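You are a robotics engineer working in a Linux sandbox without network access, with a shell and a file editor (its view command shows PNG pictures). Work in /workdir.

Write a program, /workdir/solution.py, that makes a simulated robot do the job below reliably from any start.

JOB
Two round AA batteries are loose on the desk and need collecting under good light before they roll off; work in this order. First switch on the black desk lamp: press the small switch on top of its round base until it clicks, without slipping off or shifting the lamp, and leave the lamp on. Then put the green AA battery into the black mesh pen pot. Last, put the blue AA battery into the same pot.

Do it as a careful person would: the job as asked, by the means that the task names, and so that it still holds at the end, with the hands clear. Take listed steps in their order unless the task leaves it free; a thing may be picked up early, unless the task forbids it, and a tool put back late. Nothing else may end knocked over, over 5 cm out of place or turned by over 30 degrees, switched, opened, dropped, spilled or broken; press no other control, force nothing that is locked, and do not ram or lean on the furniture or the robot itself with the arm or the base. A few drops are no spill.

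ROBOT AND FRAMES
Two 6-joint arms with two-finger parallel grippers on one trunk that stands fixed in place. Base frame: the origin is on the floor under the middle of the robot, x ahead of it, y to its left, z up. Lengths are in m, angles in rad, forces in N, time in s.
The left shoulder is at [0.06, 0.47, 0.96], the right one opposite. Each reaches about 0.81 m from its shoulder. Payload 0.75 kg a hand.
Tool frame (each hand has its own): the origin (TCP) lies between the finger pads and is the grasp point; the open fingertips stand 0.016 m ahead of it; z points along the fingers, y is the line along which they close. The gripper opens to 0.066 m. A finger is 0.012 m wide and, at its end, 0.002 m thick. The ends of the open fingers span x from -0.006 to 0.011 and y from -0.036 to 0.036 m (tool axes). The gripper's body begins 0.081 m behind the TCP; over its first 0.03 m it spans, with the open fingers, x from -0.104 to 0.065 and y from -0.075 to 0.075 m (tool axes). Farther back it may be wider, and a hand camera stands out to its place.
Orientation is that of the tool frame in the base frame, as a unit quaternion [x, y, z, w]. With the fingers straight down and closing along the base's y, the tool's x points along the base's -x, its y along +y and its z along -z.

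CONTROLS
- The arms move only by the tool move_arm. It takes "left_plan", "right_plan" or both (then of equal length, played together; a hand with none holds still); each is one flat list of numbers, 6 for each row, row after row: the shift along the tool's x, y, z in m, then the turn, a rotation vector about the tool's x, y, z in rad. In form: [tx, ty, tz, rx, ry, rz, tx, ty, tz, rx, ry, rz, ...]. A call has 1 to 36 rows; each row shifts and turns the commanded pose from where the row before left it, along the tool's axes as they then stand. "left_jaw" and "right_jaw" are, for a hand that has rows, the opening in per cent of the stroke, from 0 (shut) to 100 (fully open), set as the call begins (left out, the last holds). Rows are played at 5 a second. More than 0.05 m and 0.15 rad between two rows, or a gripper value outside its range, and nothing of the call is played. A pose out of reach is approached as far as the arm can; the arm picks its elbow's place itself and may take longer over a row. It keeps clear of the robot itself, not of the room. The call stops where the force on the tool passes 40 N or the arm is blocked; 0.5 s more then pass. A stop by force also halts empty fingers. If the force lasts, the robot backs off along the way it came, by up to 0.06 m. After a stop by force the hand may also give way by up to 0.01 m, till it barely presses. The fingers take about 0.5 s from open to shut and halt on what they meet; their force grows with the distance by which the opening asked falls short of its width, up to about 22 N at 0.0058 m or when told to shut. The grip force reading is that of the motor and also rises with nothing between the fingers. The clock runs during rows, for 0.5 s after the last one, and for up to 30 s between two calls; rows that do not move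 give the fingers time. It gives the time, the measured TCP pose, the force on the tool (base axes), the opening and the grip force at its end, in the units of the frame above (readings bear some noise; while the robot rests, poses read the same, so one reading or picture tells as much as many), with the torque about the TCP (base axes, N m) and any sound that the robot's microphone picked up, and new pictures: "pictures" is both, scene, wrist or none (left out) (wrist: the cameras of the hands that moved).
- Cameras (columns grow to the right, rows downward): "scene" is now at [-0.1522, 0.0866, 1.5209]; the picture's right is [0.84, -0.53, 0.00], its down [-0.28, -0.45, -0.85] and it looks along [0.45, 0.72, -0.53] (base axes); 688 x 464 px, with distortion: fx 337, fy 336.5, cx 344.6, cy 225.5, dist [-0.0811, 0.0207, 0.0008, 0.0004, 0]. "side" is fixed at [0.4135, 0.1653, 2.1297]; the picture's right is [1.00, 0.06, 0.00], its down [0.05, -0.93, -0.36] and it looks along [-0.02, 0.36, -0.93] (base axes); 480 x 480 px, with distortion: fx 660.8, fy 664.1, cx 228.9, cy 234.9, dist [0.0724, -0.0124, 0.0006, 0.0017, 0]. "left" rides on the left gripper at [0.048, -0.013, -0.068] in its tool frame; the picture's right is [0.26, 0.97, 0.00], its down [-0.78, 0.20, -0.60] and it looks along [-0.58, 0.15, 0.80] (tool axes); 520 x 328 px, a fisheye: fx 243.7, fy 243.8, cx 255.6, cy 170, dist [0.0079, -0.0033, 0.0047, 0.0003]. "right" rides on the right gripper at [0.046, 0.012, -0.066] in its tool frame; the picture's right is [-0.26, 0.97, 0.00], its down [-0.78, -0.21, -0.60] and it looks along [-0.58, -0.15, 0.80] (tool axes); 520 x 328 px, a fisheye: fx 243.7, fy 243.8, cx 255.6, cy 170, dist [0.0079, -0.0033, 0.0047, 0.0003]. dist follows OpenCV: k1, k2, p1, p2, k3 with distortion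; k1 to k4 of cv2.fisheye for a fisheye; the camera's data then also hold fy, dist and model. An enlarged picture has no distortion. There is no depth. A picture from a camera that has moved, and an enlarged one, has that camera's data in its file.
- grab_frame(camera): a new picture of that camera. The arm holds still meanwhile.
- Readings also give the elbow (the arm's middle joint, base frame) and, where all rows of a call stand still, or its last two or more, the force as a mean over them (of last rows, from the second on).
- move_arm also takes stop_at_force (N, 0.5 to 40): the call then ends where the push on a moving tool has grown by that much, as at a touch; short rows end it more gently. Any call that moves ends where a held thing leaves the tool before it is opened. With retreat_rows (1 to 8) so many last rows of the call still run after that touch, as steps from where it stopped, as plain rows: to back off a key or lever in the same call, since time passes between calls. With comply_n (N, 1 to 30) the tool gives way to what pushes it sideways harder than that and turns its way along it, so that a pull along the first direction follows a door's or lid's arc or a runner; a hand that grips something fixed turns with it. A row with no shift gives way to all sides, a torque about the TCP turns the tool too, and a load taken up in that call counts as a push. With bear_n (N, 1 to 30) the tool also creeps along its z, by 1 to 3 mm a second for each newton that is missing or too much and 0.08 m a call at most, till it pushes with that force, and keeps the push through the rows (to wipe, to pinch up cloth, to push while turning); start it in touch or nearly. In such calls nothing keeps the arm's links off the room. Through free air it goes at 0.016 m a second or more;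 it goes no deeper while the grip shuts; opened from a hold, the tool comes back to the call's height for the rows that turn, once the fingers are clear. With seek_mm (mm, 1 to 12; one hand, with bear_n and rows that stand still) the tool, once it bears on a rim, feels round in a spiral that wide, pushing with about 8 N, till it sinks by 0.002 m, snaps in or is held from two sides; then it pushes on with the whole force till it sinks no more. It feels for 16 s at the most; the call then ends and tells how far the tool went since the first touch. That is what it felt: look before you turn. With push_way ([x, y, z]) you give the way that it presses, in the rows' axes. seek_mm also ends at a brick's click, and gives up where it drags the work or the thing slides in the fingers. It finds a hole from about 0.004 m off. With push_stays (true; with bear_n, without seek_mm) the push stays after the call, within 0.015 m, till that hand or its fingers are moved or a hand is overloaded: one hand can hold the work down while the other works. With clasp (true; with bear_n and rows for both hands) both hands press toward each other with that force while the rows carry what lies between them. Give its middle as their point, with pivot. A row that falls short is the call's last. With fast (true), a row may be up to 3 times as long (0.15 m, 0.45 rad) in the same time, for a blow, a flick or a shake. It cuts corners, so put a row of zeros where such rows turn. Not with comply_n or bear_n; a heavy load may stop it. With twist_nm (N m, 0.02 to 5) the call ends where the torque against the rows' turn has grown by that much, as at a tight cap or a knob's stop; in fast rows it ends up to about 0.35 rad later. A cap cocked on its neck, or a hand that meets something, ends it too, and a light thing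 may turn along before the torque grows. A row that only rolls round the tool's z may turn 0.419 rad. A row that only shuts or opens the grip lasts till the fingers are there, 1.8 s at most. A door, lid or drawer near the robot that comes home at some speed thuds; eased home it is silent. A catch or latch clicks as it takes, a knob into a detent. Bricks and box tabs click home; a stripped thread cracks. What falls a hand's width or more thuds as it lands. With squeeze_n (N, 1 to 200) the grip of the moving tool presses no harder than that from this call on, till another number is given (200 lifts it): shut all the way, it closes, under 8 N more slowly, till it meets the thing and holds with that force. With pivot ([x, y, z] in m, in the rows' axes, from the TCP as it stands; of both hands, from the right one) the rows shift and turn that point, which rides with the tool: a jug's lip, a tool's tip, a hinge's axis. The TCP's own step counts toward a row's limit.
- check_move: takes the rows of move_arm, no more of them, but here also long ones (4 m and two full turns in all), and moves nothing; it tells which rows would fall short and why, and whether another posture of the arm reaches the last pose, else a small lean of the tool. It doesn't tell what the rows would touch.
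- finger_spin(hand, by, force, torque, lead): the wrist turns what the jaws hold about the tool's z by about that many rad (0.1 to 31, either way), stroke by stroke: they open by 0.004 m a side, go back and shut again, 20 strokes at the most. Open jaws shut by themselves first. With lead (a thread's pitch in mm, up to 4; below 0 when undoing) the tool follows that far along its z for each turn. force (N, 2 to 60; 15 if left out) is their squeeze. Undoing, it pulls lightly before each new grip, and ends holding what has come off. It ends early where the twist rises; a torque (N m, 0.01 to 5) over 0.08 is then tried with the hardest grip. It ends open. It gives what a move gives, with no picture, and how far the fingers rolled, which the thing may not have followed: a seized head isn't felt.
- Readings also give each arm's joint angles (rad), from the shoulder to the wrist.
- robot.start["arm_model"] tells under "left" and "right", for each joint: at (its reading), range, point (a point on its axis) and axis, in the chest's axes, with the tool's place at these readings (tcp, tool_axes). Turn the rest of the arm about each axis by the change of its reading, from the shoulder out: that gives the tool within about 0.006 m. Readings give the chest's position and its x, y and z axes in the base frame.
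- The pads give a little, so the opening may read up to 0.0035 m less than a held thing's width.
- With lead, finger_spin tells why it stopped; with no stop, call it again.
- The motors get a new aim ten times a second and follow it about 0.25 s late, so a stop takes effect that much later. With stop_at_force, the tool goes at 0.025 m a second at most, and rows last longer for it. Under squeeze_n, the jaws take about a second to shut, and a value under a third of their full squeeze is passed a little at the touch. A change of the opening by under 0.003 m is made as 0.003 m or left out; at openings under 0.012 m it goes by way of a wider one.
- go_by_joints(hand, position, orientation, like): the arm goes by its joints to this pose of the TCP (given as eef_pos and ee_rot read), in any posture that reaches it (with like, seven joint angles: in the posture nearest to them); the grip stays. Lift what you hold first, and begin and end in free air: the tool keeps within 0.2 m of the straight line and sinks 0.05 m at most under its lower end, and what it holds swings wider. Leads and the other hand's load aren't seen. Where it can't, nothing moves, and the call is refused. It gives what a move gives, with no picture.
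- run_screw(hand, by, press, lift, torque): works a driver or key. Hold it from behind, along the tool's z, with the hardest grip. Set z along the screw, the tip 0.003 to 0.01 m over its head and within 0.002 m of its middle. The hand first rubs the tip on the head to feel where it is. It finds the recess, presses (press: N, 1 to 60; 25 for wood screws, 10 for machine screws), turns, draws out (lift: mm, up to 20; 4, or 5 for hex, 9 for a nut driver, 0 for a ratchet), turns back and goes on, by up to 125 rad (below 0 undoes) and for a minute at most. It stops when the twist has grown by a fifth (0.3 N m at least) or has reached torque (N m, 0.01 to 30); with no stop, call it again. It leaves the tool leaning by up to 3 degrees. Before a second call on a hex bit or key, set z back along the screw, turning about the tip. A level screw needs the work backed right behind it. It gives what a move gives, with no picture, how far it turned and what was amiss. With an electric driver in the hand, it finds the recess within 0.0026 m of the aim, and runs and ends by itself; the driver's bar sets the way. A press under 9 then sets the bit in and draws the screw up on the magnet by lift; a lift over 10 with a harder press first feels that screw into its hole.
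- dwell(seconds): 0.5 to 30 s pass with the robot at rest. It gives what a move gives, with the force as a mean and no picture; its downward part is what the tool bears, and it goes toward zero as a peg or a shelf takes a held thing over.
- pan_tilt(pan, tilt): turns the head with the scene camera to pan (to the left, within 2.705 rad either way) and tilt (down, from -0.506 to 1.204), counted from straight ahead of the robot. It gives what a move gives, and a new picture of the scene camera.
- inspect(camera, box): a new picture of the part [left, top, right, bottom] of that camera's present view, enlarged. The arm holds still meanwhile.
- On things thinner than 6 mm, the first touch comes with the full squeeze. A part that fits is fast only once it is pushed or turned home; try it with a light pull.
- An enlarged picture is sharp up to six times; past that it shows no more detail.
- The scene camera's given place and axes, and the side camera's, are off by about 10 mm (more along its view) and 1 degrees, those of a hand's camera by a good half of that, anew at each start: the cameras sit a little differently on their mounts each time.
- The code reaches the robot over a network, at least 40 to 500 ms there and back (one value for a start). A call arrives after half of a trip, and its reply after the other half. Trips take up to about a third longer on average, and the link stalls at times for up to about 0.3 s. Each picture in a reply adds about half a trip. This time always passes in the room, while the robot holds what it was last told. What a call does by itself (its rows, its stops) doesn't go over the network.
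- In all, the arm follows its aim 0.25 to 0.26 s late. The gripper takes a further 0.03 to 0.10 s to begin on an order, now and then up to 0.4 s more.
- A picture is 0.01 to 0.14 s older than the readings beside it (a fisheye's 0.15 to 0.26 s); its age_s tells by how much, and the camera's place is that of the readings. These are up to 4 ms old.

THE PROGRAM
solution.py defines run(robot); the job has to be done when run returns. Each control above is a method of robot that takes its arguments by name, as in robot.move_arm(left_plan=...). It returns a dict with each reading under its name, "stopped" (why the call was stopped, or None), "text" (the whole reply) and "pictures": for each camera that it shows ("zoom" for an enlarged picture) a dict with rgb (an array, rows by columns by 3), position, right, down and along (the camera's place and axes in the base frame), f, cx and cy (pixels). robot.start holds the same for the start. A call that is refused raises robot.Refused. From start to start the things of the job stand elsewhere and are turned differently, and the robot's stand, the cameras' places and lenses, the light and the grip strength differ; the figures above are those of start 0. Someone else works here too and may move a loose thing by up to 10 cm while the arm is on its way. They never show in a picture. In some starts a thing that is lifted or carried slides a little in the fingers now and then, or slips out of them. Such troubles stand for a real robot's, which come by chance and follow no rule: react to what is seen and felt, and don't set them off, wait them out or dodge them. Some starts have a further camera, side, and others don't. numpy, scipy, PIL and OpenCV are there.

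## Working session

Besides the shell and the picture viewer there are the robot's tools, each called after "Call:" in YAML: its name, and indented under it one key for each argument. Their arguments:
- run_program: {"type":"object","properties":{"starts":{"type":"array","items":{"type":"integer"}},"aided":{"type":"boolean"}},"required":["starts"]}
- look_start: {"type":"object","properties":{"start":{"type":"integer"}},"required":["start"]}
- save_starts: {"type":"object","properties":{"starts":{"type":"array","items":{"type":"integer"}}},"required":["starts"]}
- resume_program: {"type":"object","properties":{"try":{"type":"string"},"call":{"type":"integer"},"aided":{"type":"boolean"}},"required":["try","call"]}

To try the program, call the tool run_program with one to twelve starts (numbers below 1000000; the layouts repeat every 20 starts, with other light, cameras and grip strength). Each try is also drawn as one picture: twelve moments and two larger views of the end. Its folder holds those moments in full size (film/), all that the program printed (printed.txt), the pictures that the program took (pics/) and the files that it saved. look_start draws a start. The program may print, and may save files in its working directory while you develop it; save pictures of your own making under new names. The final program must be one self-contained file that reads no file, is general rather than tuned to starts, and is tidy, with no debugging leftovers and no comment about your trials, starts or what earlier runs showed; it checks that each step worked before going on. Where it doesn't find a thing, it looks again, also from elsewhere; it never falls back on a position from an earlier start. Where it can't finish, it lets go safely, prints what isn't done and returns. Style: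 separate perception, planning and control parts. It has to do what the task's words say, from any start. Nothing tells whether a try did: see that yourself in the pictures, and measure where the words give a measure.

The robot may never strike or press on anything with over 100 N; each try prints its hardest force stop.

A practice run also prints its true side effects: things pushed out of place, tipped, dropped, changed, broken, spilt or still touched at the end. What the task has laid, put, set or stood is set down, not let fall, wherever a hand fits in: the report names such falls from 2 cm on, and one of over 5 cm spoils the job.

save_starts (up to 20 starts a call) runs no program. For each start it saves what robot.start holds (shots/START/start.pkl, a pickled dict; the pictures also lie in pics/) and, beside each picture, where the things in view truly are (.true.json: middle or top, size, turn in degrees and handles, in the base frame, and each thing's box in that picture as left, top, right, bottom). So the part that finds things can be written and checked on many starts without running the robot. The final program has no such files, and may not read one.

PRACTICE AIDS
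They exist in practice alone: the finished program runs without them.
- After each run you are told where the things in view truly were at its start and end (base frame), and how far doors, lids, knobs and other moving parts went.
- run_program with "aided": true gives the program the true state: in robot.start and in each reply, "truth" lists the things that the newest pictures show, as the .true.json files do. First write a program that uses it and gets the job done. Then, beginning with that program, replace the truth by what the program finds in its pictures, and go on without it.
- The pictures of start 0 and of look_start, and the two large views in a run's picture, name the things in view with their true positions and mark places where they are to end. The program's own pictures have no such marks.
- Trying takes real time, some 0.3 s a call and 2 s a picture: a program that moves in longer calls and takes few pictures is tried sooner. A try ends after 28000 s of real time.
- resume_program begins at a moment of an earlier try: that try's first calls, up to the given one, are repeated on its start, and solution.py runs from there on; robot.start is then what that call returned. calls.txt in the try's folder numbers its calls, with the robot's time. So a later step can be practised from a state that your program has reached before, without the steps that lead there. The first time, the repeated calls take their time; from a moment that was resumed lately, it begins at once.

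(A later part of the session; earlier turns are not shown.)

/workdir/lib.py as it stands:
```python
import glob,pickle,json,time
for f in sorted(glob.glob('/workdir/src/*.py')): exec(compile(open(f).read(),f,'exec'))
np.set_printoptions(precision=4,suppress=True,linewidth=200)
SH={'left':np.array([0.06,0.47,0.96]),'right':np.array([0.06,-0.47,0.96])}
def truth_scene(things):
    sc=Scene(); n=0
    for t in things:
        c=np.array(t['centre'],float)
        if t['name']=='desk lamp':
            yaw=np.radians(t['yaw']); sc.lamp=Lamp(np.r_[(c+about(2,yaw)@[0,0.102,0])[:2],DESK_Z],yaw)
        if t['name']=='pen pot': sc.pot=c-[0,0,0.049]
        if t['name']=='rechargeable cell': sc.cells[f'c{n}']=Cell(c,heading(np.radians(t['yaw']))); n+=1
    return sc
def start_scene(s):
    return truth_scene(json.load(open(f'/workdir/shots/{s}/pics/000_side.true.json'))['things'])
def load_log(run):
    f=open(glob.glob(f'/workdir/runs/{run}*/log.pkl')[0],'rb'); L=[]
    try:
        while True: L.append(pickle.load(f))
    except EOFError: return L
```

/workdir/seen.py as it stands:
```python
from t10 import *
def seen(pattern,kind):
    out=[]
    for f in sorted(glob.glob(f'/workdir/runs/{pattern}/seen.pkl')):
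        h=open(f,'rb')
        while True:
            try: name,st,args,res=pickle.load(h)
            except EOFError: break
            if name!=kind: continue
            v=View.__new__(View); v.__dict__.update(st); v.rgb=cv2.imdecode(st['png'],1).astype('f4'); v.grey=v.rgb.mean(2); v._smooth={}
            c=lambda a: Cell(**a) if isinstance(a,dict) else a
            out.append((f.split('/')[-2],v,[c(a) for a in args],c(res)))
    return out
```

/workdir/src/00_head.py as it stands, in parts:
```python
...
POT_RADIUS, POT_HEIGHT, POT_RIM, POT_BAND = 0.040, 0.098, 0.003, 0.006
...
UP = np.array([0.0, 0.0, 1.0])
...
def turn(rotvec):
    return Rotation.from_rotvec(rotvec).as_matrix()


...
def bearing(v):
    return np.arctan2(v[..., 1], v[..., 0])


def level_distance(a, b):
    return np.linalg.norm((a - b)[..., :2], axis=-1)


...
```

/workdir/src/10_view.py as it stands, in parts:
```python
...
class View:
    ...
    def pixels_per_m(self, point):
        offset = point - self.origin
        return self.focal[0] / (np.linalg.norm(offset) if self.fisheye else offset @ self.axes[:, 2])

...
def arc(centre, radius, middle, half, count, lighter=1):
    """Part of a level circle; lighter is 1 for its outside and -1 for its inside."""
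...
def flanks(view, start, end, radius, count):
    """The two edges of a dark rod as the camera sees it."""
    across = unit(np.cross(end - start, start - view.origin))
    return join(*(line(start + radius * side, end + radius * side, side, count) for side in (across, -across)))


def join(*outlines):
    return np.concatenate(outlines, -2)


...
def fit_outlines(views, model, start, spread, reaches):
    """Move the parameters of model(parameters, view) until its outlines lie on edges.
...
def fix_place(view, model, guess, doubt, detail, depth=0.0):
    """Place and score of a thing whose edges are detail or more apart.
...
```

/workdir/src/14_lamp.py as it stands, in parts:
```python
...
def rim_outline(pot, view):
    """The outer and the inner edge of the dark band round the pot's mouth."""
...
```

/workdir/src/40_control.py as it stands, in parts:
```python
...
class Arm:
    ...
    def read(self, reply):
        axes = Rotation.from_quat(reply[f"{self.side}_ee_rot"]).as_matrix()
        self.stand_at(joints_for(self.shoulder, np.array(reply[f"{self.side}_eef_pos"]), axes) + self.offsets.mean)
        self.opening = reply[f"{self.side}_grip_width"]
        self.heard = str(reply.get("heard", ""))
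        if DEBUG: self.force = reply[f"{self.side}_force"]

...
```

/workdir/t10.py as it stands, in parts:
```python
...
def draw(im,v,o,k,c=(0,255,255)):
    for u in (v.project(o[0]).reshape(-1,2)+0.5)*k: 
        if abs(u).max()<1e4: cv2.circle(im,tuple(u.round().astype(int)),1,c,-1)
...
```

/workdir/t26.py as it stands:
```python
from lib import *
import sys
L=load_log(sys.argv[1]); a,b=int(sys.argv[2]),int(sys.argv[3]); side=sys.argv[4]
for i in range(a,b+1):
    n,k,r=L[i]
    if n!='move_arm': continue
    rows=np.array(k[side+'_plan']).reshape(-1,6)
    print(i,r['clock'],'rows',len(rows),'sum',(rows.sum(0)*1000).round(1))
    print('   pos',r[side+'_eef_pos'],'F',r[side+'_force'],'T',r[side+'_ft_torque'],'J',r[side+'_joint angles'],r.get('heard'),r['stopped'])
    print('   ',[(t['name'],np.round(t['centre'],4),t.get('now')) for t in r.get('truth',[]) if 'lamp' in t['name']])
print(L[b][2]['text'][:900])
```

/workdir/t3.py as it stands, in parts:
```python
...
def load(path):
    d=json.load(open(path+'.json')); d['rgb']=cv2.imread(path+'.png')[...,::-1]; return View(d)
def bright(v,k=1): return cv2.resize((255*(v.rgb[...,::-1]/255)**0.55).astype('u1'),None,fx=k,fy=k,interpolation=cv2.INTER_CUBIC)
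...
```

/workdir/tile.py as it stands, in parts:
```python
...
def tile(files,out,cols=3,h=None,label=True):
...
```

```bash
cd /workdir && for s in 6 7 11; do echo "== $s"; grep -B24 -A14 "^Trouble" runs/024_start$s/debug.txt | cut -c1-330; done
```

```text
== 6
  pot [ 0.4604 -0.041   0.76  ] 0.21 0.23
  pot [0.5998 0.2095 0.76  ] 0.2 0.21
    blue [-1.5 -2.5 -0. ] misfit 0.2
    shine [232.  83.]
    blue [-6.2 -8.4  4.1] misfit 0.4
    shine [139. 255.]
      offsets [-0.7  0.4 -0.   2.9 -0.4  1.2] tcp moved [ 4.4  5.2 -2.8]
    turn 2.0
      slide 110 [-0.9  1.9 -1.2] bias [-1. -5.  2. -5. -3. -2.] [1.9, -2.8, 5.3] 
    blue [ 0.5  0.7 -0.2] misfit 0.3
    shine [131. 269.]
      offsets [-0.8  0.4 -0.1  3.  -0.5  1.2] tcp moved [-0.6 -0.7  0.2]
    turn -1.0
      slide 112 [-0.2  0.2 -3.2] bias [ -1. -10.   4.  -4.  -2.   4.] [1.6, -5.4, 4.9] 
    blue [ 0.2  0.3 -1.4] misfit 0.3
    shine [109. 254.]
      offsets [-0.8  0.4 -0.1  3.  -0.4  1.2] tcp moved [-0.2 -0.2  0.8]
    turn 0.0
      slide 114 [-0.8  1.  -1.2] bias [-1. -8. -0. -4.  0.  3.] [-1.1, 1.2, 4.4] 
      slide 115 [ 0.7 -0.5  0.5] bias [-1. -8. -0. -4.  0.  3.] [-6.3, 15.7, 4.4] 
      slide 116 [ 0.9 -1.   2.3] bias [-1. -8. -0. -4.  0.  3.] [4.0, -6.9, 2.5] 
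      eased [ 1.  -1.8  6. ] [-5.8, 12.2, -1.4]
      grip 0.0 [-2.9, 4.4, -0.1]
      grip 0.0421 [4.8, -10.8, 0.8]
Trouble: the fingers missed the blue battery
      slide 120 [-0.1 -0.   2.4] bias [-1. -6.  2. -3. -4.  5.] [-0.2, 1.4, -8.2] 
      slide 121 [ 0.5 -0.8  1.2] bias [ -1. -10.   2.  -3.  -9.   8.] [2.2, -5.3, -6.8] 
      travel 123 [-0.  -3.1 -1.9] bias [ 46.   1.  -5. -17.   2.  32.]
foot 1.82
lamp 0.94 0.89 1.65 0.71
    warmth 0.236
  pot [0.527  0.0866 0.7601] 0.4 0.4
    in pot green 660
    in pot blue 0
    blue [-1.8 -1.8  0. ] misfit 0.2
    shine [273. 100.]
SURVEY 130 Lamp(foot=array([ 0.4218, -0.102 ,  0.7599]), yaw=np.float64(0.04363323129985824)) [0.527  0.0866 0.7601] {'blue': Cell(middle=array([ 0.2797, -0.0845,  0.7672]), axis=array([-0.5914, -0.8064,  0.    ]))} True {'green'}
APPROACH the blue battery left [-1.08  0.85  1.29 -0.61  0.7   1.5 ] 0.042 0.1
      travel 131 [ 2.   1.1 -5. ] bias [ -2.  -7.   5. -11.  -5.   5.]
== 7
    in pot blue 0
    green [-2.5 -0.8 -0. ] misfit 0.1
    shine [ 72. 241.]
    blue [-4.3 -0.3 -0. ] misfit 0.4
    shine [114. 166.]
SURVEY 52 Lamp(foot=array([ 0.4197, -0.1487,  0.7599]), yaw=np.float64(0.008726646259971648)) [0.4905 0.058  0.76  ] {'green': Cell(middle=array([0.4041, 0.1389, 0.7671]), axis=array([ 0.0076,  1.    , -0.    ])), 'blue': Cell(middle=array([0.3588, 0.0769, 0.7671]), axis=array([ 0.9982, -0.0592, -0.    ]))} True set()
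APPROACH the green battery left [-0.64  0.58  1.77 -0.43  0.65 -1.87] 0.042 0.115
      travel 53 [-1.5 -0.1 -1.8] bias [ 2. -3.  2. -4. -7.  1.]
      grip 0.066 [0.2, 1.4, 5.2]
      grip 0.0 [-2.9, 2.9, 1.8]
    mount [ 0.0556 -0.0121 -0.0759] 0.89
      grip 0.0418 [-0.3, 1.4, 4.3]
  GLANCE 59
  pot [0.4905 0.058  0.76  ] 0.55 0.59
    green [-2.6 -0.9 -0. ] misfit 0.2
    shine [ 72. 207.]
    blue [-4.3 -0.3 -0. ] misfit 0.4
    shine [112. 161.]
    green [-5.5 -1.3  5.2] misfit 0.3
    shine [137. 265.]
      offsets [ 0.1  0.4  0.1  0.6 -1.1 -0. ] tcp moved [ 3.6  0.8 -3.3]
    turn 5.0
      slide 64 [ 0.7 -0.5 -1.8] bias [ 2. -7.  6. -4. -7.  1.] [-0.1, 1.3, 5.6] 
    green [-47.6  72.   -4.1] misfit 0.2
Trouble: the green battery no longer lies as it did
      slide 66 [-0.3 -0.4 -1.8] bias [ 2. -7.  6. -2. -3. -1.] [7.0, -6.5, -7.2] 
      slide 67 [-0.3  1.2 -0.3] bias [ 1. -6.  4. -3. -3. -0.] [1.0, -0.9, -9.5] 
      travel 68 [-0.3 -3.4 -1.6] bias [ 47.   1.  -7. -16.   1.  34.]
foot 1.83
lamp 0.96 0.87 1.58 0.71
    warmth 0.235
  pot [0.4904 0.058  0.76  ] 0.53 0.55
    in pot green 0
    in pot blue 0
    green [-1.8 -1.3 -0. ] misfit 0.2
    shine [ 73. 232.]
    blue [-4.7 -0.2 -0. ] misfit 0.4
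    shine [114. 166.]
SURVEY 77 Lamp(foot=array([ 0.4199, -0.1486,  0.7599]), yaw=np.float64(0.008726646259971648)) [0.4904 0.058  0.76  ] {'green': Cell(middle=array([0.3594, 0.2066, 0.7671]), axis=array([-0.0015,  1.    , -0.    ])), 'blue': Cell(middle=array([0.3587, 0.0769, 0.7671]), axis=array([ 0.9983, -0.0589, -0.    ]))} True set()
== 11
    in pot green 425
      travel 93 [ 1.6 -2.5 -2.5] bias [ 33.  -4.  -4. -13.   2.  18.]
foot 1.81
lamp 0.94 0.9 1.66 0.81
    warmth 0.232
  pot [0.5199 0.0837 0.7601] 0.45 0.4
    in pot green 568
    in pot blue 0
    blue [-1.7 -0.5  0. ] misfit 0.2
    shine [ 96. 262.]
SURVEY 100 Lamp(foot=array([ 0.4199, -0.0976,  0.7599]), yaw=np.float64(0.0)) [0.5199 0.0837 0.7601] {'blue': Cell(middle=array([0.3208, 0.0834, 0.7672]), axis=array([-0.092 ,  0.9958, -0.    ]))} True {'green'}
APPROACH the blue battery left [-0.88  0.52  1.89 -0.37  0.49 -2.24] 0.042 0.114
      travel 101 [-0.2 -0.2 -2.6] bias [ 1. -6.  6. -6. -7.  3.]
      grip 0.0418 [-0.1, -1.8, 5.9]
  GLANCE 103
  pot [0.52   0.0836 0.76  ] 0.47 0.4
    blue [-1.6 -0.2  0. ] misfit 0.2
    shine [ 97. 253.]
    blue [ 1.6 -6.1  3.1] misfit 0.3
    shine [116. 244.]
      offsets [ 0.5  0.1 -0.1 -0.3  1.6 -0.4] tcp moved [-0.8  3.8 -2.2]
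    turn -3.0
      slide 107 [ 0.4  0.2 -1.1] bias [ 1. -7.  5. -5. -4.  6.] [-8.1, 9.5, 4.6] 
    blue [-37.7 -54.1  -4. ] misfit 0.2
Trouble: the blue battery no longer lies as it did
      slide 109 [-0.4 -1.2 -0.2] bias [ 1. -7.  5. -1. -4. -3.] [1.0, 0.1, -4.2] 
      slide 110 [-0.7 -0.6 -1.9] bias [  3. -12.   6.  -1.  -4.  -5.] [0.1, 0.4, -9.6] 
      travel 111 [ 2.  -3.1 -1.8] bias [ 41.  -6.  -3. -13.   1.  29.]
foot 1.82
lamp 0.94 0.91 1.69 0.84
    warmth 0.234
  pot [0.52   0.0835 0.7601] 0.46 0.39
    in pot green 567
    in pot blue 0
    blue [-0.8 -1.5  0. ] misfit 0.3
    shine [ 95. 260.]
SURVEY 118 Lamp(foot=array([ 0.4199, -0.0975,  0.7599]), yaw=np.float64(0.0)) [0.52   0.0835 0.7601] {'blue': Cell(middle=array([0.2875, 0.0277, 0.7672]), axis=array([-0.0689,  0.9976, -0.    ]))} True {'green'}
APPROACH the blue battery left [-1.12  0.84  1.21  0.04  1.18  0.36] 0.042 0.113
      travel 119 [-0.  -1.  -0.6] bias [-0. -4.  5.  2. -5. -0.]
```

```bash
cd /workdir && cat > t37.py <<'E'
import glob,re,sys
for f in sorted(sum((glob.glob(f'runs/{p}*/debug.txt') for p in sys.argv[1:]),[])):
    L=open(f).read().splitlines()
    for i,l in enumerate(L):
        if l.strip().startswith('eased'):
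            j=i-1
            while L[j].strip().startswith('slide'): j-=1
            ap=[x for x in L[:i] if x.startswith('APPROACH')][-1].split('battery')[-1]
            z=lambda s: s.split('[')[1].split(']')[0].split()[-1]
            fz=lambda s: s.split('[')[-1].split(']')[0].split(',')[-1].strip()
            ld=next((x for x in L[i:i+8] if 'load' in x),'')
            m=re.findall(r'-?\d+\.\d*(?:e-\d+)?',ld)
            print(f.split('/')[1].ljust(12),ap[:48].ljust(48),' '.join(f'{z(x)}({fz(x)})' for x in L[j+1:i]).ljust(50),'E',z(l),fz(l),L[i+1].split()[1],'z',m[3] if m else '-')
E
python3 t37.py 016 023 024; grep -n "APPROACH the blue" runs/024_start6/debug.txt; python3 t26.py 024_start6 114 119 left
```

```text
016_start100  left [ 1.23  0.52  1.89 -0.45  0.8  -1.2 ] 0.04 -0.3(5.7) -0.3(5.5) 0.7(4.5) 2.2(10.7)             E 1.2 1.5 0.013 z 0.0135
016_start100  left [0.02 0.45 2.04 0.45 0.77 1.04] 0.042 0.10 -0.7(5.2) 0.1(6.4) 0.(4.8) 0.5(6.1) 1.7(8.7)       E -1.2 -1.5 0.013 z 0.0123
016_start69   right [ 1.06  0.78  1.36  0.37  1.04 -1.81] 0.0 0.2(4.9) -1.3(5.6) 0.7(6.9) 2.7(10.0)              E 2.1 -0.7 0.0132 z 0.0095
016_start69   left [-1.08  0.77  1.37  0.12  1.02  1.43] 0.04 -1.8(5.1) 0.(5.2) 0.8(5.4) -0.2(4.8) 1.6(8.2)      E -1.4 -0.8 0.0132 z 0.0108
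016_start72   left [-0.76  0.62  1.68 -0.03  0.53  0.08] 0.04 -0.(5.1) 0.7(7.9) 2.6(12.3)                        E 3.5 0.0 0.0128 z 0.0087
016_start72   right [ 1.06  0.49  1.92 -0.32  0.78 -0.85] 0.0 0.1(6.6) 2.3(11.9) 4.4(16.4)                       E 5.6 0.3 0.0128 z 0.0101
023_start0    left [ 1.24  0.53  1.87 -0.44  0.81 -1.2 ] 0.04 0.9(6.6) -0.5(5.7) 1.(7.2) 2.8(13.6)               E 1.9 3.1 0.0133 z 0.0136
023_start0    left [0.03 0.45 2.04 0.46 0.76 1.05] 0.042 0.11 -0.6(5.8) 1.3(6.1) 0.6(5.7) 0.3(5.4) 1.8(9.6)      E -1. 0.9 0.0133 z 0.0127
023_start1    left [-0.9   0.52  1.89 -0.34  0.48 -2.34] 0.04 -0.3(5.2) -0.8(6.7) 0.9(10.6) 2.9(15.7)            E 2.1 -1.9 0.013 z 0.0137
023_start1    left [-1.02  0.69  1.58  0.36  0.5   2.64] 0.04 -0.2(6.1) -1.2(4.3) -0.8(4.4) 0.7(7.2) 2.4(11.5)   E -0.4 0.8 0.013 z 0.0158
023_start2    left [-0.79  0.58  1.74  0.04  0.93  0.26] 0.04 -1.8(5.3) -0.7(5.4) 0.1(7.2) 1.8(16.7)             E 1. 4.5 0.013 z 0.0114
023_start2    left [-1.04  0.88  1.18 -0.35  1.   -1.75] 0.04 -0.6(4.5) 0.4(6.0) 1.6(4.9)                        E 2.2 -1.7 0.013 z 0.0152
023_start3    left [-0.7   0.73  1.51 -0.23  0.5  -2.5 ] 0.04 1.7(5.5) 0.1(7.6) 2.(10.4)                         E 3.3 -1.9 0.013 z 0.0166
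023_start3    left [-0.67  0.7   1.57 -0.54  0.68 -1.83] 0.04 -0.6(5.4) 1.(5.4) 1.1(5.1)                         E 1.9 -1.7 0.013 z 0.0157
023_start4    left [-0.85  0.54  1.85  0.46  0.77  1.32] 0.04 0.7(5.5) -1.8(5.5) -0.3(5.6) 1.6(11.3)             E 0.8 0.1 0.013 z 0.0126
023_start4    left [-1.05  0.78  1.4   0.36  0.61  2.56] 0.04 0.1(4.9) -0.7(5.7) 0.6(2.7) 1.2(5.3)               E 0.2 -1.8 0.0129 z 0.0161
023_start5    left [-0.67  0.66  1.63  0.32  0.63  2.25] 0.04 0.1(5.6) -1.(5.4) 0.2(7.3) 2.2(9.9)                E 1.2 -1.7 0.013 z 0.0124
023_start5    left [-0.96  0.78  1.37 -0.38  0.96 -1.56] 0.04 -0.4(4.4) -1.5(5.2) 0.3(5.2) 1.2(5.2)              E -0.1 -1.6 0.013 z 0.0132
024_start10   left [-1.06  0.72  1.52  0.49  0.67 -1.16] 0.04 -1.1(5.2) 2.1(5.5) 3.1(5.6)                        E 4.2 -1.6 0.0133 z 0.0072
024_start10   left [-0.99  0.59  1.71  0.14  0.86  1.37] 0.04 0.4(5.4) -0.4(6.1) -0.5(4.4) -0.6(5.0) 1.3(7.8)    E -1.6 -0.6 0.0133 z 0.0101
024_start11   left [-0.9   0.69  1.54  0.03  0.58 -2.34] 0.04 -1.1(5.4) 0.3(5.2) 0.2(5.0) 0.9(4.6) 2.1(7.3)      E -0.7 -2.0 0.0127 z 0.0181
024_start11   left [-1.12  0.84  1.21  0.04  1.18  0.36] 0.04 -0.6(5.3) -0.9(5.2) 0.3(4.8) -0.3(5.9) 1.7(10.2)   E -1.3 0.4 0.013 z 0.0109
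024_start12   left [-0.76  0.62  1.69 -0.03  0.52  0.06] 0.04 1.4(4.9) 0.8(12.4) 2.8(14.3)                       E 3.7 2.1 0.013 z 0.0089
024_start12   right [ 1.06  0.49  1.92 -0.33  0.77 -0.87] 0.0 -0.2(5.3) 2.9(13.3) 5.(16.1)                       E 6.3 -1.1 0.0131 z 0.0104
024_start6    left [-1.06  0.65  1.59  0.    0.9   2.67] 0.04 -0.5(4.1) 0.1(5.2) 1.2(9.3)                        E 3.1 -0.4 0.0131 z 0.0105
024_start6    left [-1.13  0.89  1.13 -0.17  0.95 -2.  ] 0.04 -1.2(4.4) 0.5(4.4) 2.3(2.5)                        E 6. -1.4 0.0 z -
024_start6    left [-1.08  0.85  1.29 -0.61  0.7   1.5 ] 0.04 -0.7(5.1) -0.3(5.3) -1.(3.4) 0.7(7.0) 2.7(9.8)     E 0.6 0.2 0.0131 z 0.0123
024_start7    left [-0.85  0.64  1.65  0.23  1.1   0.59] 0.04 0.5(5.5) -1.7(5.5) 0.1(3.4) 0.9(8.7) 2.7(13.8)     E -0.2 -0.9 0.0131 z 0.0136
024_start7    left [-0.98  0.67  1.55  0.11  0.86  2.15] 0.04 -0.6(5.7) -0.1(5.4) -1.(5.8) -0.5(5.8) 1.(7.1)     E -2.1 -0.2 0.0131 z 0.0108
024_start8    left [-0.91  0.64  1.66  0.32  0.6   2.57] 0.04 -0.2(5.6) -1.8(5.7) -1.6(4.3) -0.(5.7) 2.1(8.6)    E -0.9 -1.5 0.0129 z 0.0139
024_start8    left [-1.15  0.81  1.28  0.    1.06  2.42] 0.04 -1.5(3.9) -1.4(4.6) -0.6(3.1) 0.2(3.4) 1.3(7.5)    E -1.7 2.6 0.0129 z 0.009
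024_start9    right [ 1.06  0.78  1.36  0.36  1.05 -1.8 ] 0.0 -1.7(4.1) 1.2(7.6) 3.2(12.0)                       E 4.3 -1.4 0.0129 z 0.0082
024_start9    left [-1.08  0.76  1.37  0.12  1.02  1.44] 0.04 -0.6(4.9) -0.2(4.5) -2.3(2.9) -1.2(3.6) 0.8(6.5)   E -2.3 0.1 0.0129 z 0.0107
125:APPROACH the blue battery left [-1.13  0.89  1.13 -0.17  0.95 -2.  ] 0.042 0.11
167:APPROACH the blue battery left [-1.08  0.85  1.29 -0.61  0.7   1.5 ] 0.042 0.1
114 209.9 rows 4 sum [-2.8  0.3  8.7  2.1 -1.1  3.4]
   pos [0.2768, -0.0628, 0.7959] F [-1.1, 1.2, 4.4] T [0.13, 0.22, 0.04] J [1.121, 0.852, 0.0, 1.145, 0.222, 0.974, 2.047] None None
    [('desk lamp switch', array([ 0.469, -0.129,  0.782]), -0.0), ('desk lamp', array([ 0.425, -0.203,  0.988]), None)]
115 211.8 rows 6 sum [ 0.2 -3.6  7.6 11.6  4.   3.4]
   pos [0.2784, -0.0643, 0.7866] F [-6.3, 15.7, 4.4] T [0.32, 0.25, -0.04] J [1.121, 0.876, 0.0, 1.129, 0.218, 0.967, 2.047] None None
    [('desk lamp switch', array([ 0.469, -0.129,  0.782]), -0.0), ('desk lamp', array([ 0.425, -0.203,  0.988]), None)]
116 213.4 rows 4 sum [-0.1  2.  -0.9 -2.3  2.3 -1.7]
   pos [0.2786, -0.0648, 0.7864] F [4.0, -6.9, 2.5] T [0.29, 0.31, -0.04] J [1.122, 0.876, 0.0, 1.129, 0.218, 0.963, 2.047] None None
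    [('desk lamp switch', array([ 0.469, -0.129,  0.782]), -0.0), ('desk lamp', array([ 0.425, -0.203,  0.988]), None)]
117 214.4 rows 1 sum [ 4.5 -4.6 -9.2 10.6  3.8  1.9]
   pos [0.2787, -0.0656, 0.7891] F [-5.8, 12.2, -1.4] T [-0.38, -0.16, 0.11] J [1.122, 0.876, 0.0, 1.121, 0.216, 0.974, 2.047] None None
    [('desk lamp switch', array([ 0.469, -0.129,  0.782]), -0.0), ('desk lamp', array([ 0.425, -0.203,  0.988]), None)]
118 216.2 rows 4 sum [0. 0. 0. 0. 0. 0.]
   pos [0.2799, -0.0677, 0.7935] F [-2.9, 4.4, -0.1] T [-0.23, -0.13, 0.06] J [1.121, 0.873, 0.0, 1.114, 0.218, 0.976, 2.047] None None
    [('desk lamp switch', array([ 0.469, -0.129,  0.782]), -0.0), ('desk lamp', array([ 0.425, -0.203,  0.988]), None)]
119 218.1 rows 4 sum [0. 0. 0. 0. 0. 0.]
   pos [0.2798, -0.0668, 0.791] F [4.8, -10.8, 0.8] T [0.42, 0.14, -0.08] J [1.121, 0.873, 0.0, 1.122, 0.218, 0.967, 2.047] None None
    [('desk lamp switch', array([ 0.469, -0.129,  0.782]), -0.0), ('desk lamp', array([ 0.425, -0.203,  0.988]), None)]
clock: 218.1
left_eef_pos: [0.2798, -0.0668, 0.791]
left_ee_rot: [-0.49, 0.862, -0.088, -0.095]
left_force: [4.8, -10.8, 0.8]
left_mean force: [4.31, -8.43, 0.47]
left_ft_torque: [0.42, 0.14, -0.08]
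left_grip_width: 0.0421
left_grasp_force: 0.0
left_joint angles: [1.121, 0.873, 0.0, 1.122, 0.218, 0.967, 2.047]
left_elbow: [0.177, 0.2289, 1.107]
right_eef_pos: [0.2164, -0.4722, 1.245]
right_ee_rot: [0.008, 0.983, -0.01, 0.184]
right_force: [0.2, 0.5, -0.3]
right_mean force: [0.59, 0.12, 0.1]
right_ft_torque: [0.04, 0.0, 0.0]
right_grip_width: 0.0
right_grasp_force: 25.8
right_joint angles: [0.028, -0.672, 0.0, 1.515, -0.035, 1.929, 0.024]
right_elbow: [-0.0799, -0.4739, 1.2319]
left joints allow a turn about the tool's z of: [5.061, -0.873]
chest position: [-0.0001, -0.0, 0.96]
chest axes: [[1.0, 0.0, 0.0], [0.0, 1.0, 0.0], [0.0, 0.0, 1.0]]
head pan, tilt: [-0.175, 0.778]
```

```bash
cd /workdir && cat > t38.py <<'E'
from seen import *
import copy
def closed(v,pot,mm=0.0022):
    sc=v.pixels_per_m(pot+POT_HEIGHT*UP); k=int(mm*sc/2+0.5)*2+1
    w=copy.copy(v); w._smooth={}
    w.grey=cv2.morphologyEx(cv2.GaussianBlur(v.grey,(0,0),0.6),cv2.MORPH_CLOSE,cv2.getStructuringElement(cv2.MORPH_ELLIPSE,(k,k)))
    return w
def gen(x,v):
    top=x[:3]+POT_HEIGHT*UP; under=top-x[5]*UP; inner=x[6]
    toward=bearing(v.origin-top); near=np.arccos(np.minimum(POT_RADIUS/level_distance(v.origin,top),0.5))
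    o=join(arc(under,POT_RADIUS,toward,near,30),arc(top-0.001*UP,POT_RADIUS,toward+np.pi,np.pi-near,40),arc(top-0.001*UP,inner,toward,near,30,-1),arc(under,inner,toward+np.pi,np.pi-near-0.3,40,-1))
    o[0]-=top; o=o@turn([x[3],x[4],0]).T; o[0]+=top
    return o
if __name__=='__main__':
    S=seen('02[34]*','find_rim'); R=[]; ims=[]
    for n,v,a,r in S[2::3]:
        w=closed(v,a[0])
        x,sh=fit_outlines([w],gen,[*r,0,0,0.007,0.037],[.004,.004,.004,.06,.06,.003,.002],[6,4,3,2,2])
        R.append([*(x[:3]-r)*1000,*np.degrees(x[3:5]),*x[5:]*1000,sh]); im=bright(v,1.5); draw(im,v,gen(x,v),1.5); ims.append(im[:300,110:660])
    R=np.array(R); print(R.round(1)); print(np.median(R,0))
    tile(ims[:15],'t.png',3)
E
python3 t38.py
```

```text
[[-0.3  0.1 -0.5 -1.2  0.5  4.7 36.7  0.4]
 [-0.3  0.1 -1.1 -1.2 -0.4  4.1 36.3  0.4]
 [ 0.2  0.3 -0.6  0.3  0.8  4.9 36.5  0.4]
 [-0.2  0.  -0.1 -0.2  1.1  4.1 36.4  0.4]
 [-0.1 -0.   0.7  1.   0.4  5.5 36.8  0.5]
 [-2.6  1.9  0.6 -0.4 -0.8  6.6 36.7  0.4]
 [-0.6  0.6  2.5 -1.   1.8  7.2 37.3  0.6]
 [-0.1  0.4  1.8 -0.5  1.3  7.4 37.4  0.6]
 [ 0.3  1.   0.4 -1.  -0.6  6.5 36.3  0.3]
 [ 1.   1.2  1.8 -1.2  2.9  6.9 37.6  0.5]
 [ 0.1  0.1  1.  -0.3  1.4  7.3 37.2  0.6]
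 [-0.1  0.5  1.5  0.1  1.5  7.3 37.3  0.6]
 [-0.3 -0.   0.9  0.2  0.4  6.2 36.4  0.4]
 [-0.5  0.3  0.2  0.8  1.2  4.1 36.5  0.3]
 [-0.1 -0.3  0.9 -0.1 -1.7  6.8 36.7  0.4]
 [-0.1 -0.3  0.9  0.1 -1.7  7.2 37.2  0.5]
 [-0.1 -1.1  0.4  0.5 -1.6  6.8 38.6  0.6]
 [ 1.   0.2  0.5 -0.6 -0.2  6.7 38.   0.4]
 [ 0.2 -0.   1.4 -2.1  0.2  6.7 36.8  0.5]
 [ 0.3 -0.6  0.5 -0.9 -1.   6.5 36.8  0.5]
 [-0.5  0.2  2.3 -1.4  2.   6.9 36.9  0.6]
 [ 0.   0.   0.6 -0.5  0.8  7.  36.9  0.5]
 [-0.2  0.   1.2  0.9  2.   5.2 37.1  0.4]
 [ 0.5 -0.1  1.  -1.5 -0.2  7.1 37.1  0.5]
 [-2.4 -1.1  1.9  0.5  2.5  7.  38.   0.3]
 [-0.4  0.1 -0.2  1.7  1.3  4.9 36.5  0.4]]
[-0.1021  0.0757  0.8253 -0.3616  0.6609  6.7086 36.8524  0.4536]
```

View /workdir/t.png

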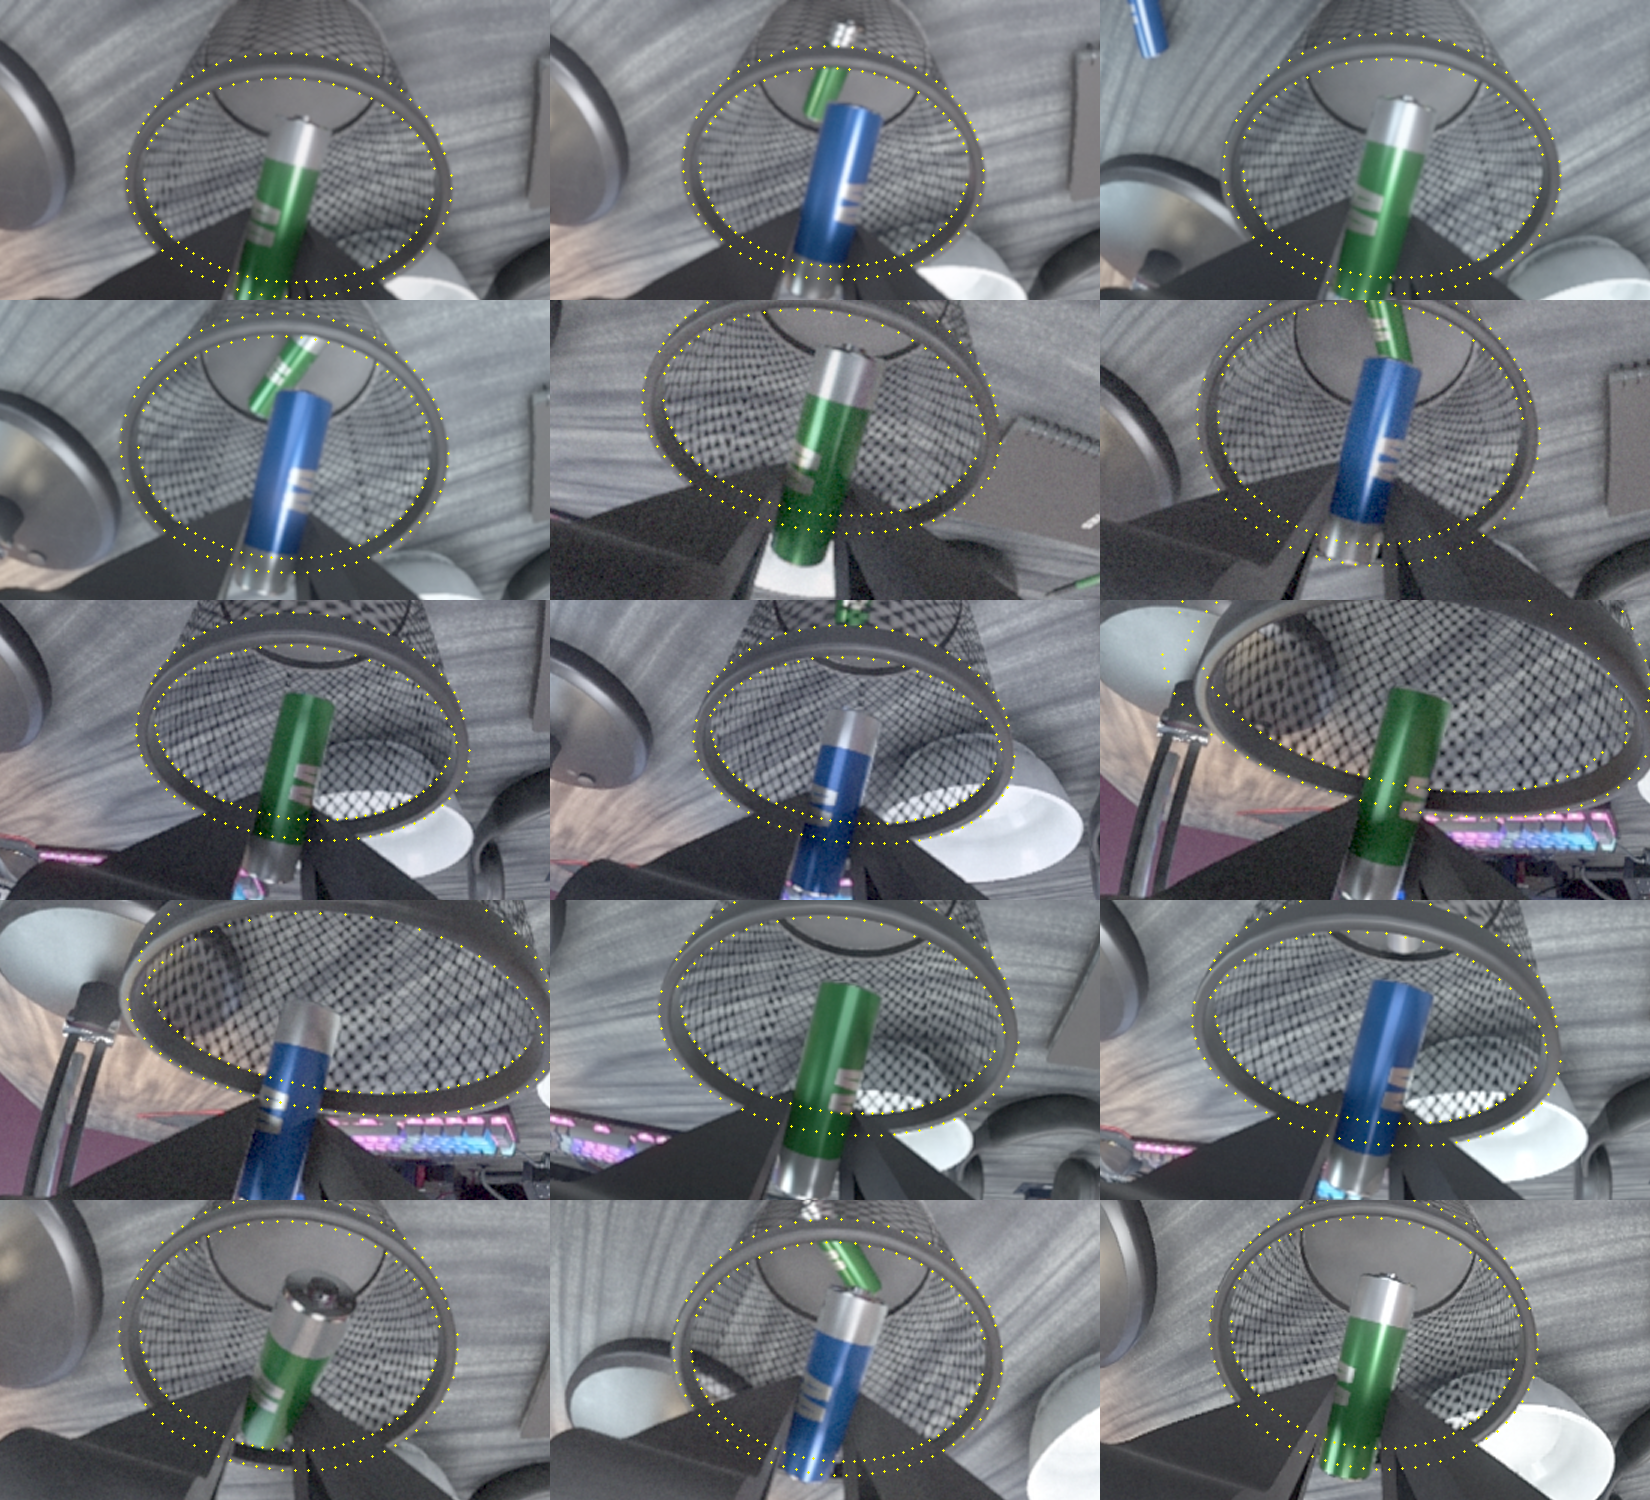

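```bash
cd /workdir && cat > t39.py <<'E'
from t38 import *
import sys
def boosted(v,pot,lam,mm=0.0022):
    w=closed(v,pot,mm); sc=v.pixels_per_m(pot+POT_HEIGHT*UP)
    w.grey=w.grey+lam*cv2.GaussianBlur(w.grey-v.grey,(0,0),max(0.0006*sc,0.7))
    return w
def parts(pot,view):
    top,under=pot+POT_HEIGHT*UP,pot+(POT_HEIGHT-POT_BAND)*UP
    toward=bearing(view.origin-pot); near=np.arccos(np.minimum(POT_RADIUS/level_distance(view.origin,pot),0.5)); inner=POT_RADIUS-POT_RIM
    return dict(A=arc(under,POT_RADIUS,toward,near,14),D=arc(top,POT_RADIUS,toward+np.pi,np.pi-near,16),C=arc(top,inner,toward,near,14,-1),
      B=arc(under,inner,toward+np.pi,np.pi-near-0.2,20,-1),E=flanks(view,pot+0.03*UP,under,POT_RADIUS-0.001,6),
      c=arc(top-0.001*UP,POT_RADIUS,toward,near,8,-1),d=arc(top-0.001*UP,inner,toward+np.pi,np.pi-near,8))
def model(keys): return lambda p,v: (lambda P: join(*[P[k] for k in keys]))(parts(p,v))
if __name__=='__main__':
    S=seen('02[34]*','find_rim')
    V={'old':(None,'ABCD'),'cl':(0,'ABCD'),'b1':(1,'ABCD'),'b1 ABC':(1,'ABC'),'b1 ABCDE':(1,'ABCDE'),'b1 all':(1,'ABCDEcd'),'b2 ABC':(2,'ABC'),'b2 ABCD':(2,'ABCD')}
    out={}
    for name,(lam,keys) in V.items():
        t=time.time(); R=[]
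        for n,v,a,r in S:
            w=v if lam is None else boosted(v,a[0],lam)
            p,s=fix_place(w,model(keys),a[0],a[1],0.003,0.7*a[1]); R.append([*(p-a[0])*1000,s])
        out[name]=R=np.array(R); print(name,round(time.time()-t),'score min/med',R[:,3].min().round(2),np.median(R[:,3]).round(2),flush=True)
    pickle.dump(out,open('t39.pkl','wb'))
    med=np.median([R[:,:3] for R in out.values()],0)
    for name,R in out.items():
        e=np.linalg.norm(R[:,:3]-med,axis=1); print(name.ljust(9),'rms',np.sqrt((e**2).mean()).round(1),{int(i):int(e[i]) for i in np.flatnonzero(e>3.5)})
E
python3 t39.py
```

```text
old 13 score min/med 0.3 0.49
cl 14 score min/med 0.29 0.49
b1 13 score min/med 0.21 0.48
b1 ABC 11 score min/med 0.23 0.42
b1 ABCDE 16 score min/med 0.2 0.38
b1 all 18 score min/med 0.18 0.33
b2 ABC 10 score min/med 0.2 0.43
b2 ABCD 15 score min/med 0.18 0.47
old       rms 4.7 {25: 6, 26: 20, 28: 12, 33: 21, 39: 4, 45: 15, 46: 13, 49: 3, 53: 4, 69: 5, 72: 5}
cl        rms 1.3 {69: 4, 72: 5}
b1        rms 2.2 {42: 16, 72: 8}
b1 ABC    rms 11.2 {6: 64, 9: 22, 12: 63, 21: 5, 36: 4, 42: 12, 48: 8, 54: 6, 57: 3, 66: 16, 72: 3, 73: 17}
b1 ABCDE  rms 3.2 {28: 8, 46: 10, 66: 17, 72: 15}
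b1 all    rms 3.5 {18: 4, 24: 6, 30: 4, 40: 8, 43: 5, 46: 11, 57: 5, 58: 5, 66: 16, 72: 14}
b2 ABC    rms 12.4 {0: 12, 3: 9, 5: 4, 6: 63, 7: 5, 9: 24, 12: 67, 13: 3, 21: 5, 33: 38, 40: 13, 42: 12, 43: 5, 48: 7, 52: 4, 54: 6, 58: 5, 65: 7, 66: 6, 72: 4, 73: 17}
b2 ABCD   rms 8.6 {0: 12, 3: 9, 6: 9, 9: 22, 12: 57, 15: 3, 21: 5, 28: 9, 42: 36, 65: 4, 66: 5, 72: 8}
```

```bash
cd /workdir && cat > t40.py <<'E'
from t39 import *
S=seen('02[34]*','find_rim'); out=pickle.load(open('t39.pkl','rb')); ims=[]
for i in (22,24,25,26,28,33,39,42,45,46,66,69,72,73,74):
    n,v,a,r=S[i]; im=bright(v,1.5); R=out['cl'][i]
    draw(im,v,rim_outline(a[0]+R[:3]/1000,v),1.5); cv2.putText(im,f'{i} {n} {R[:3].round()} {R[3]:.2f}',(120,290),0,0.55,(0,255,0),1); ims.append(im[:300,110:660])
tile(ims,'t.png',3)
E
python3 t40.py
```

```text
(no output)
```

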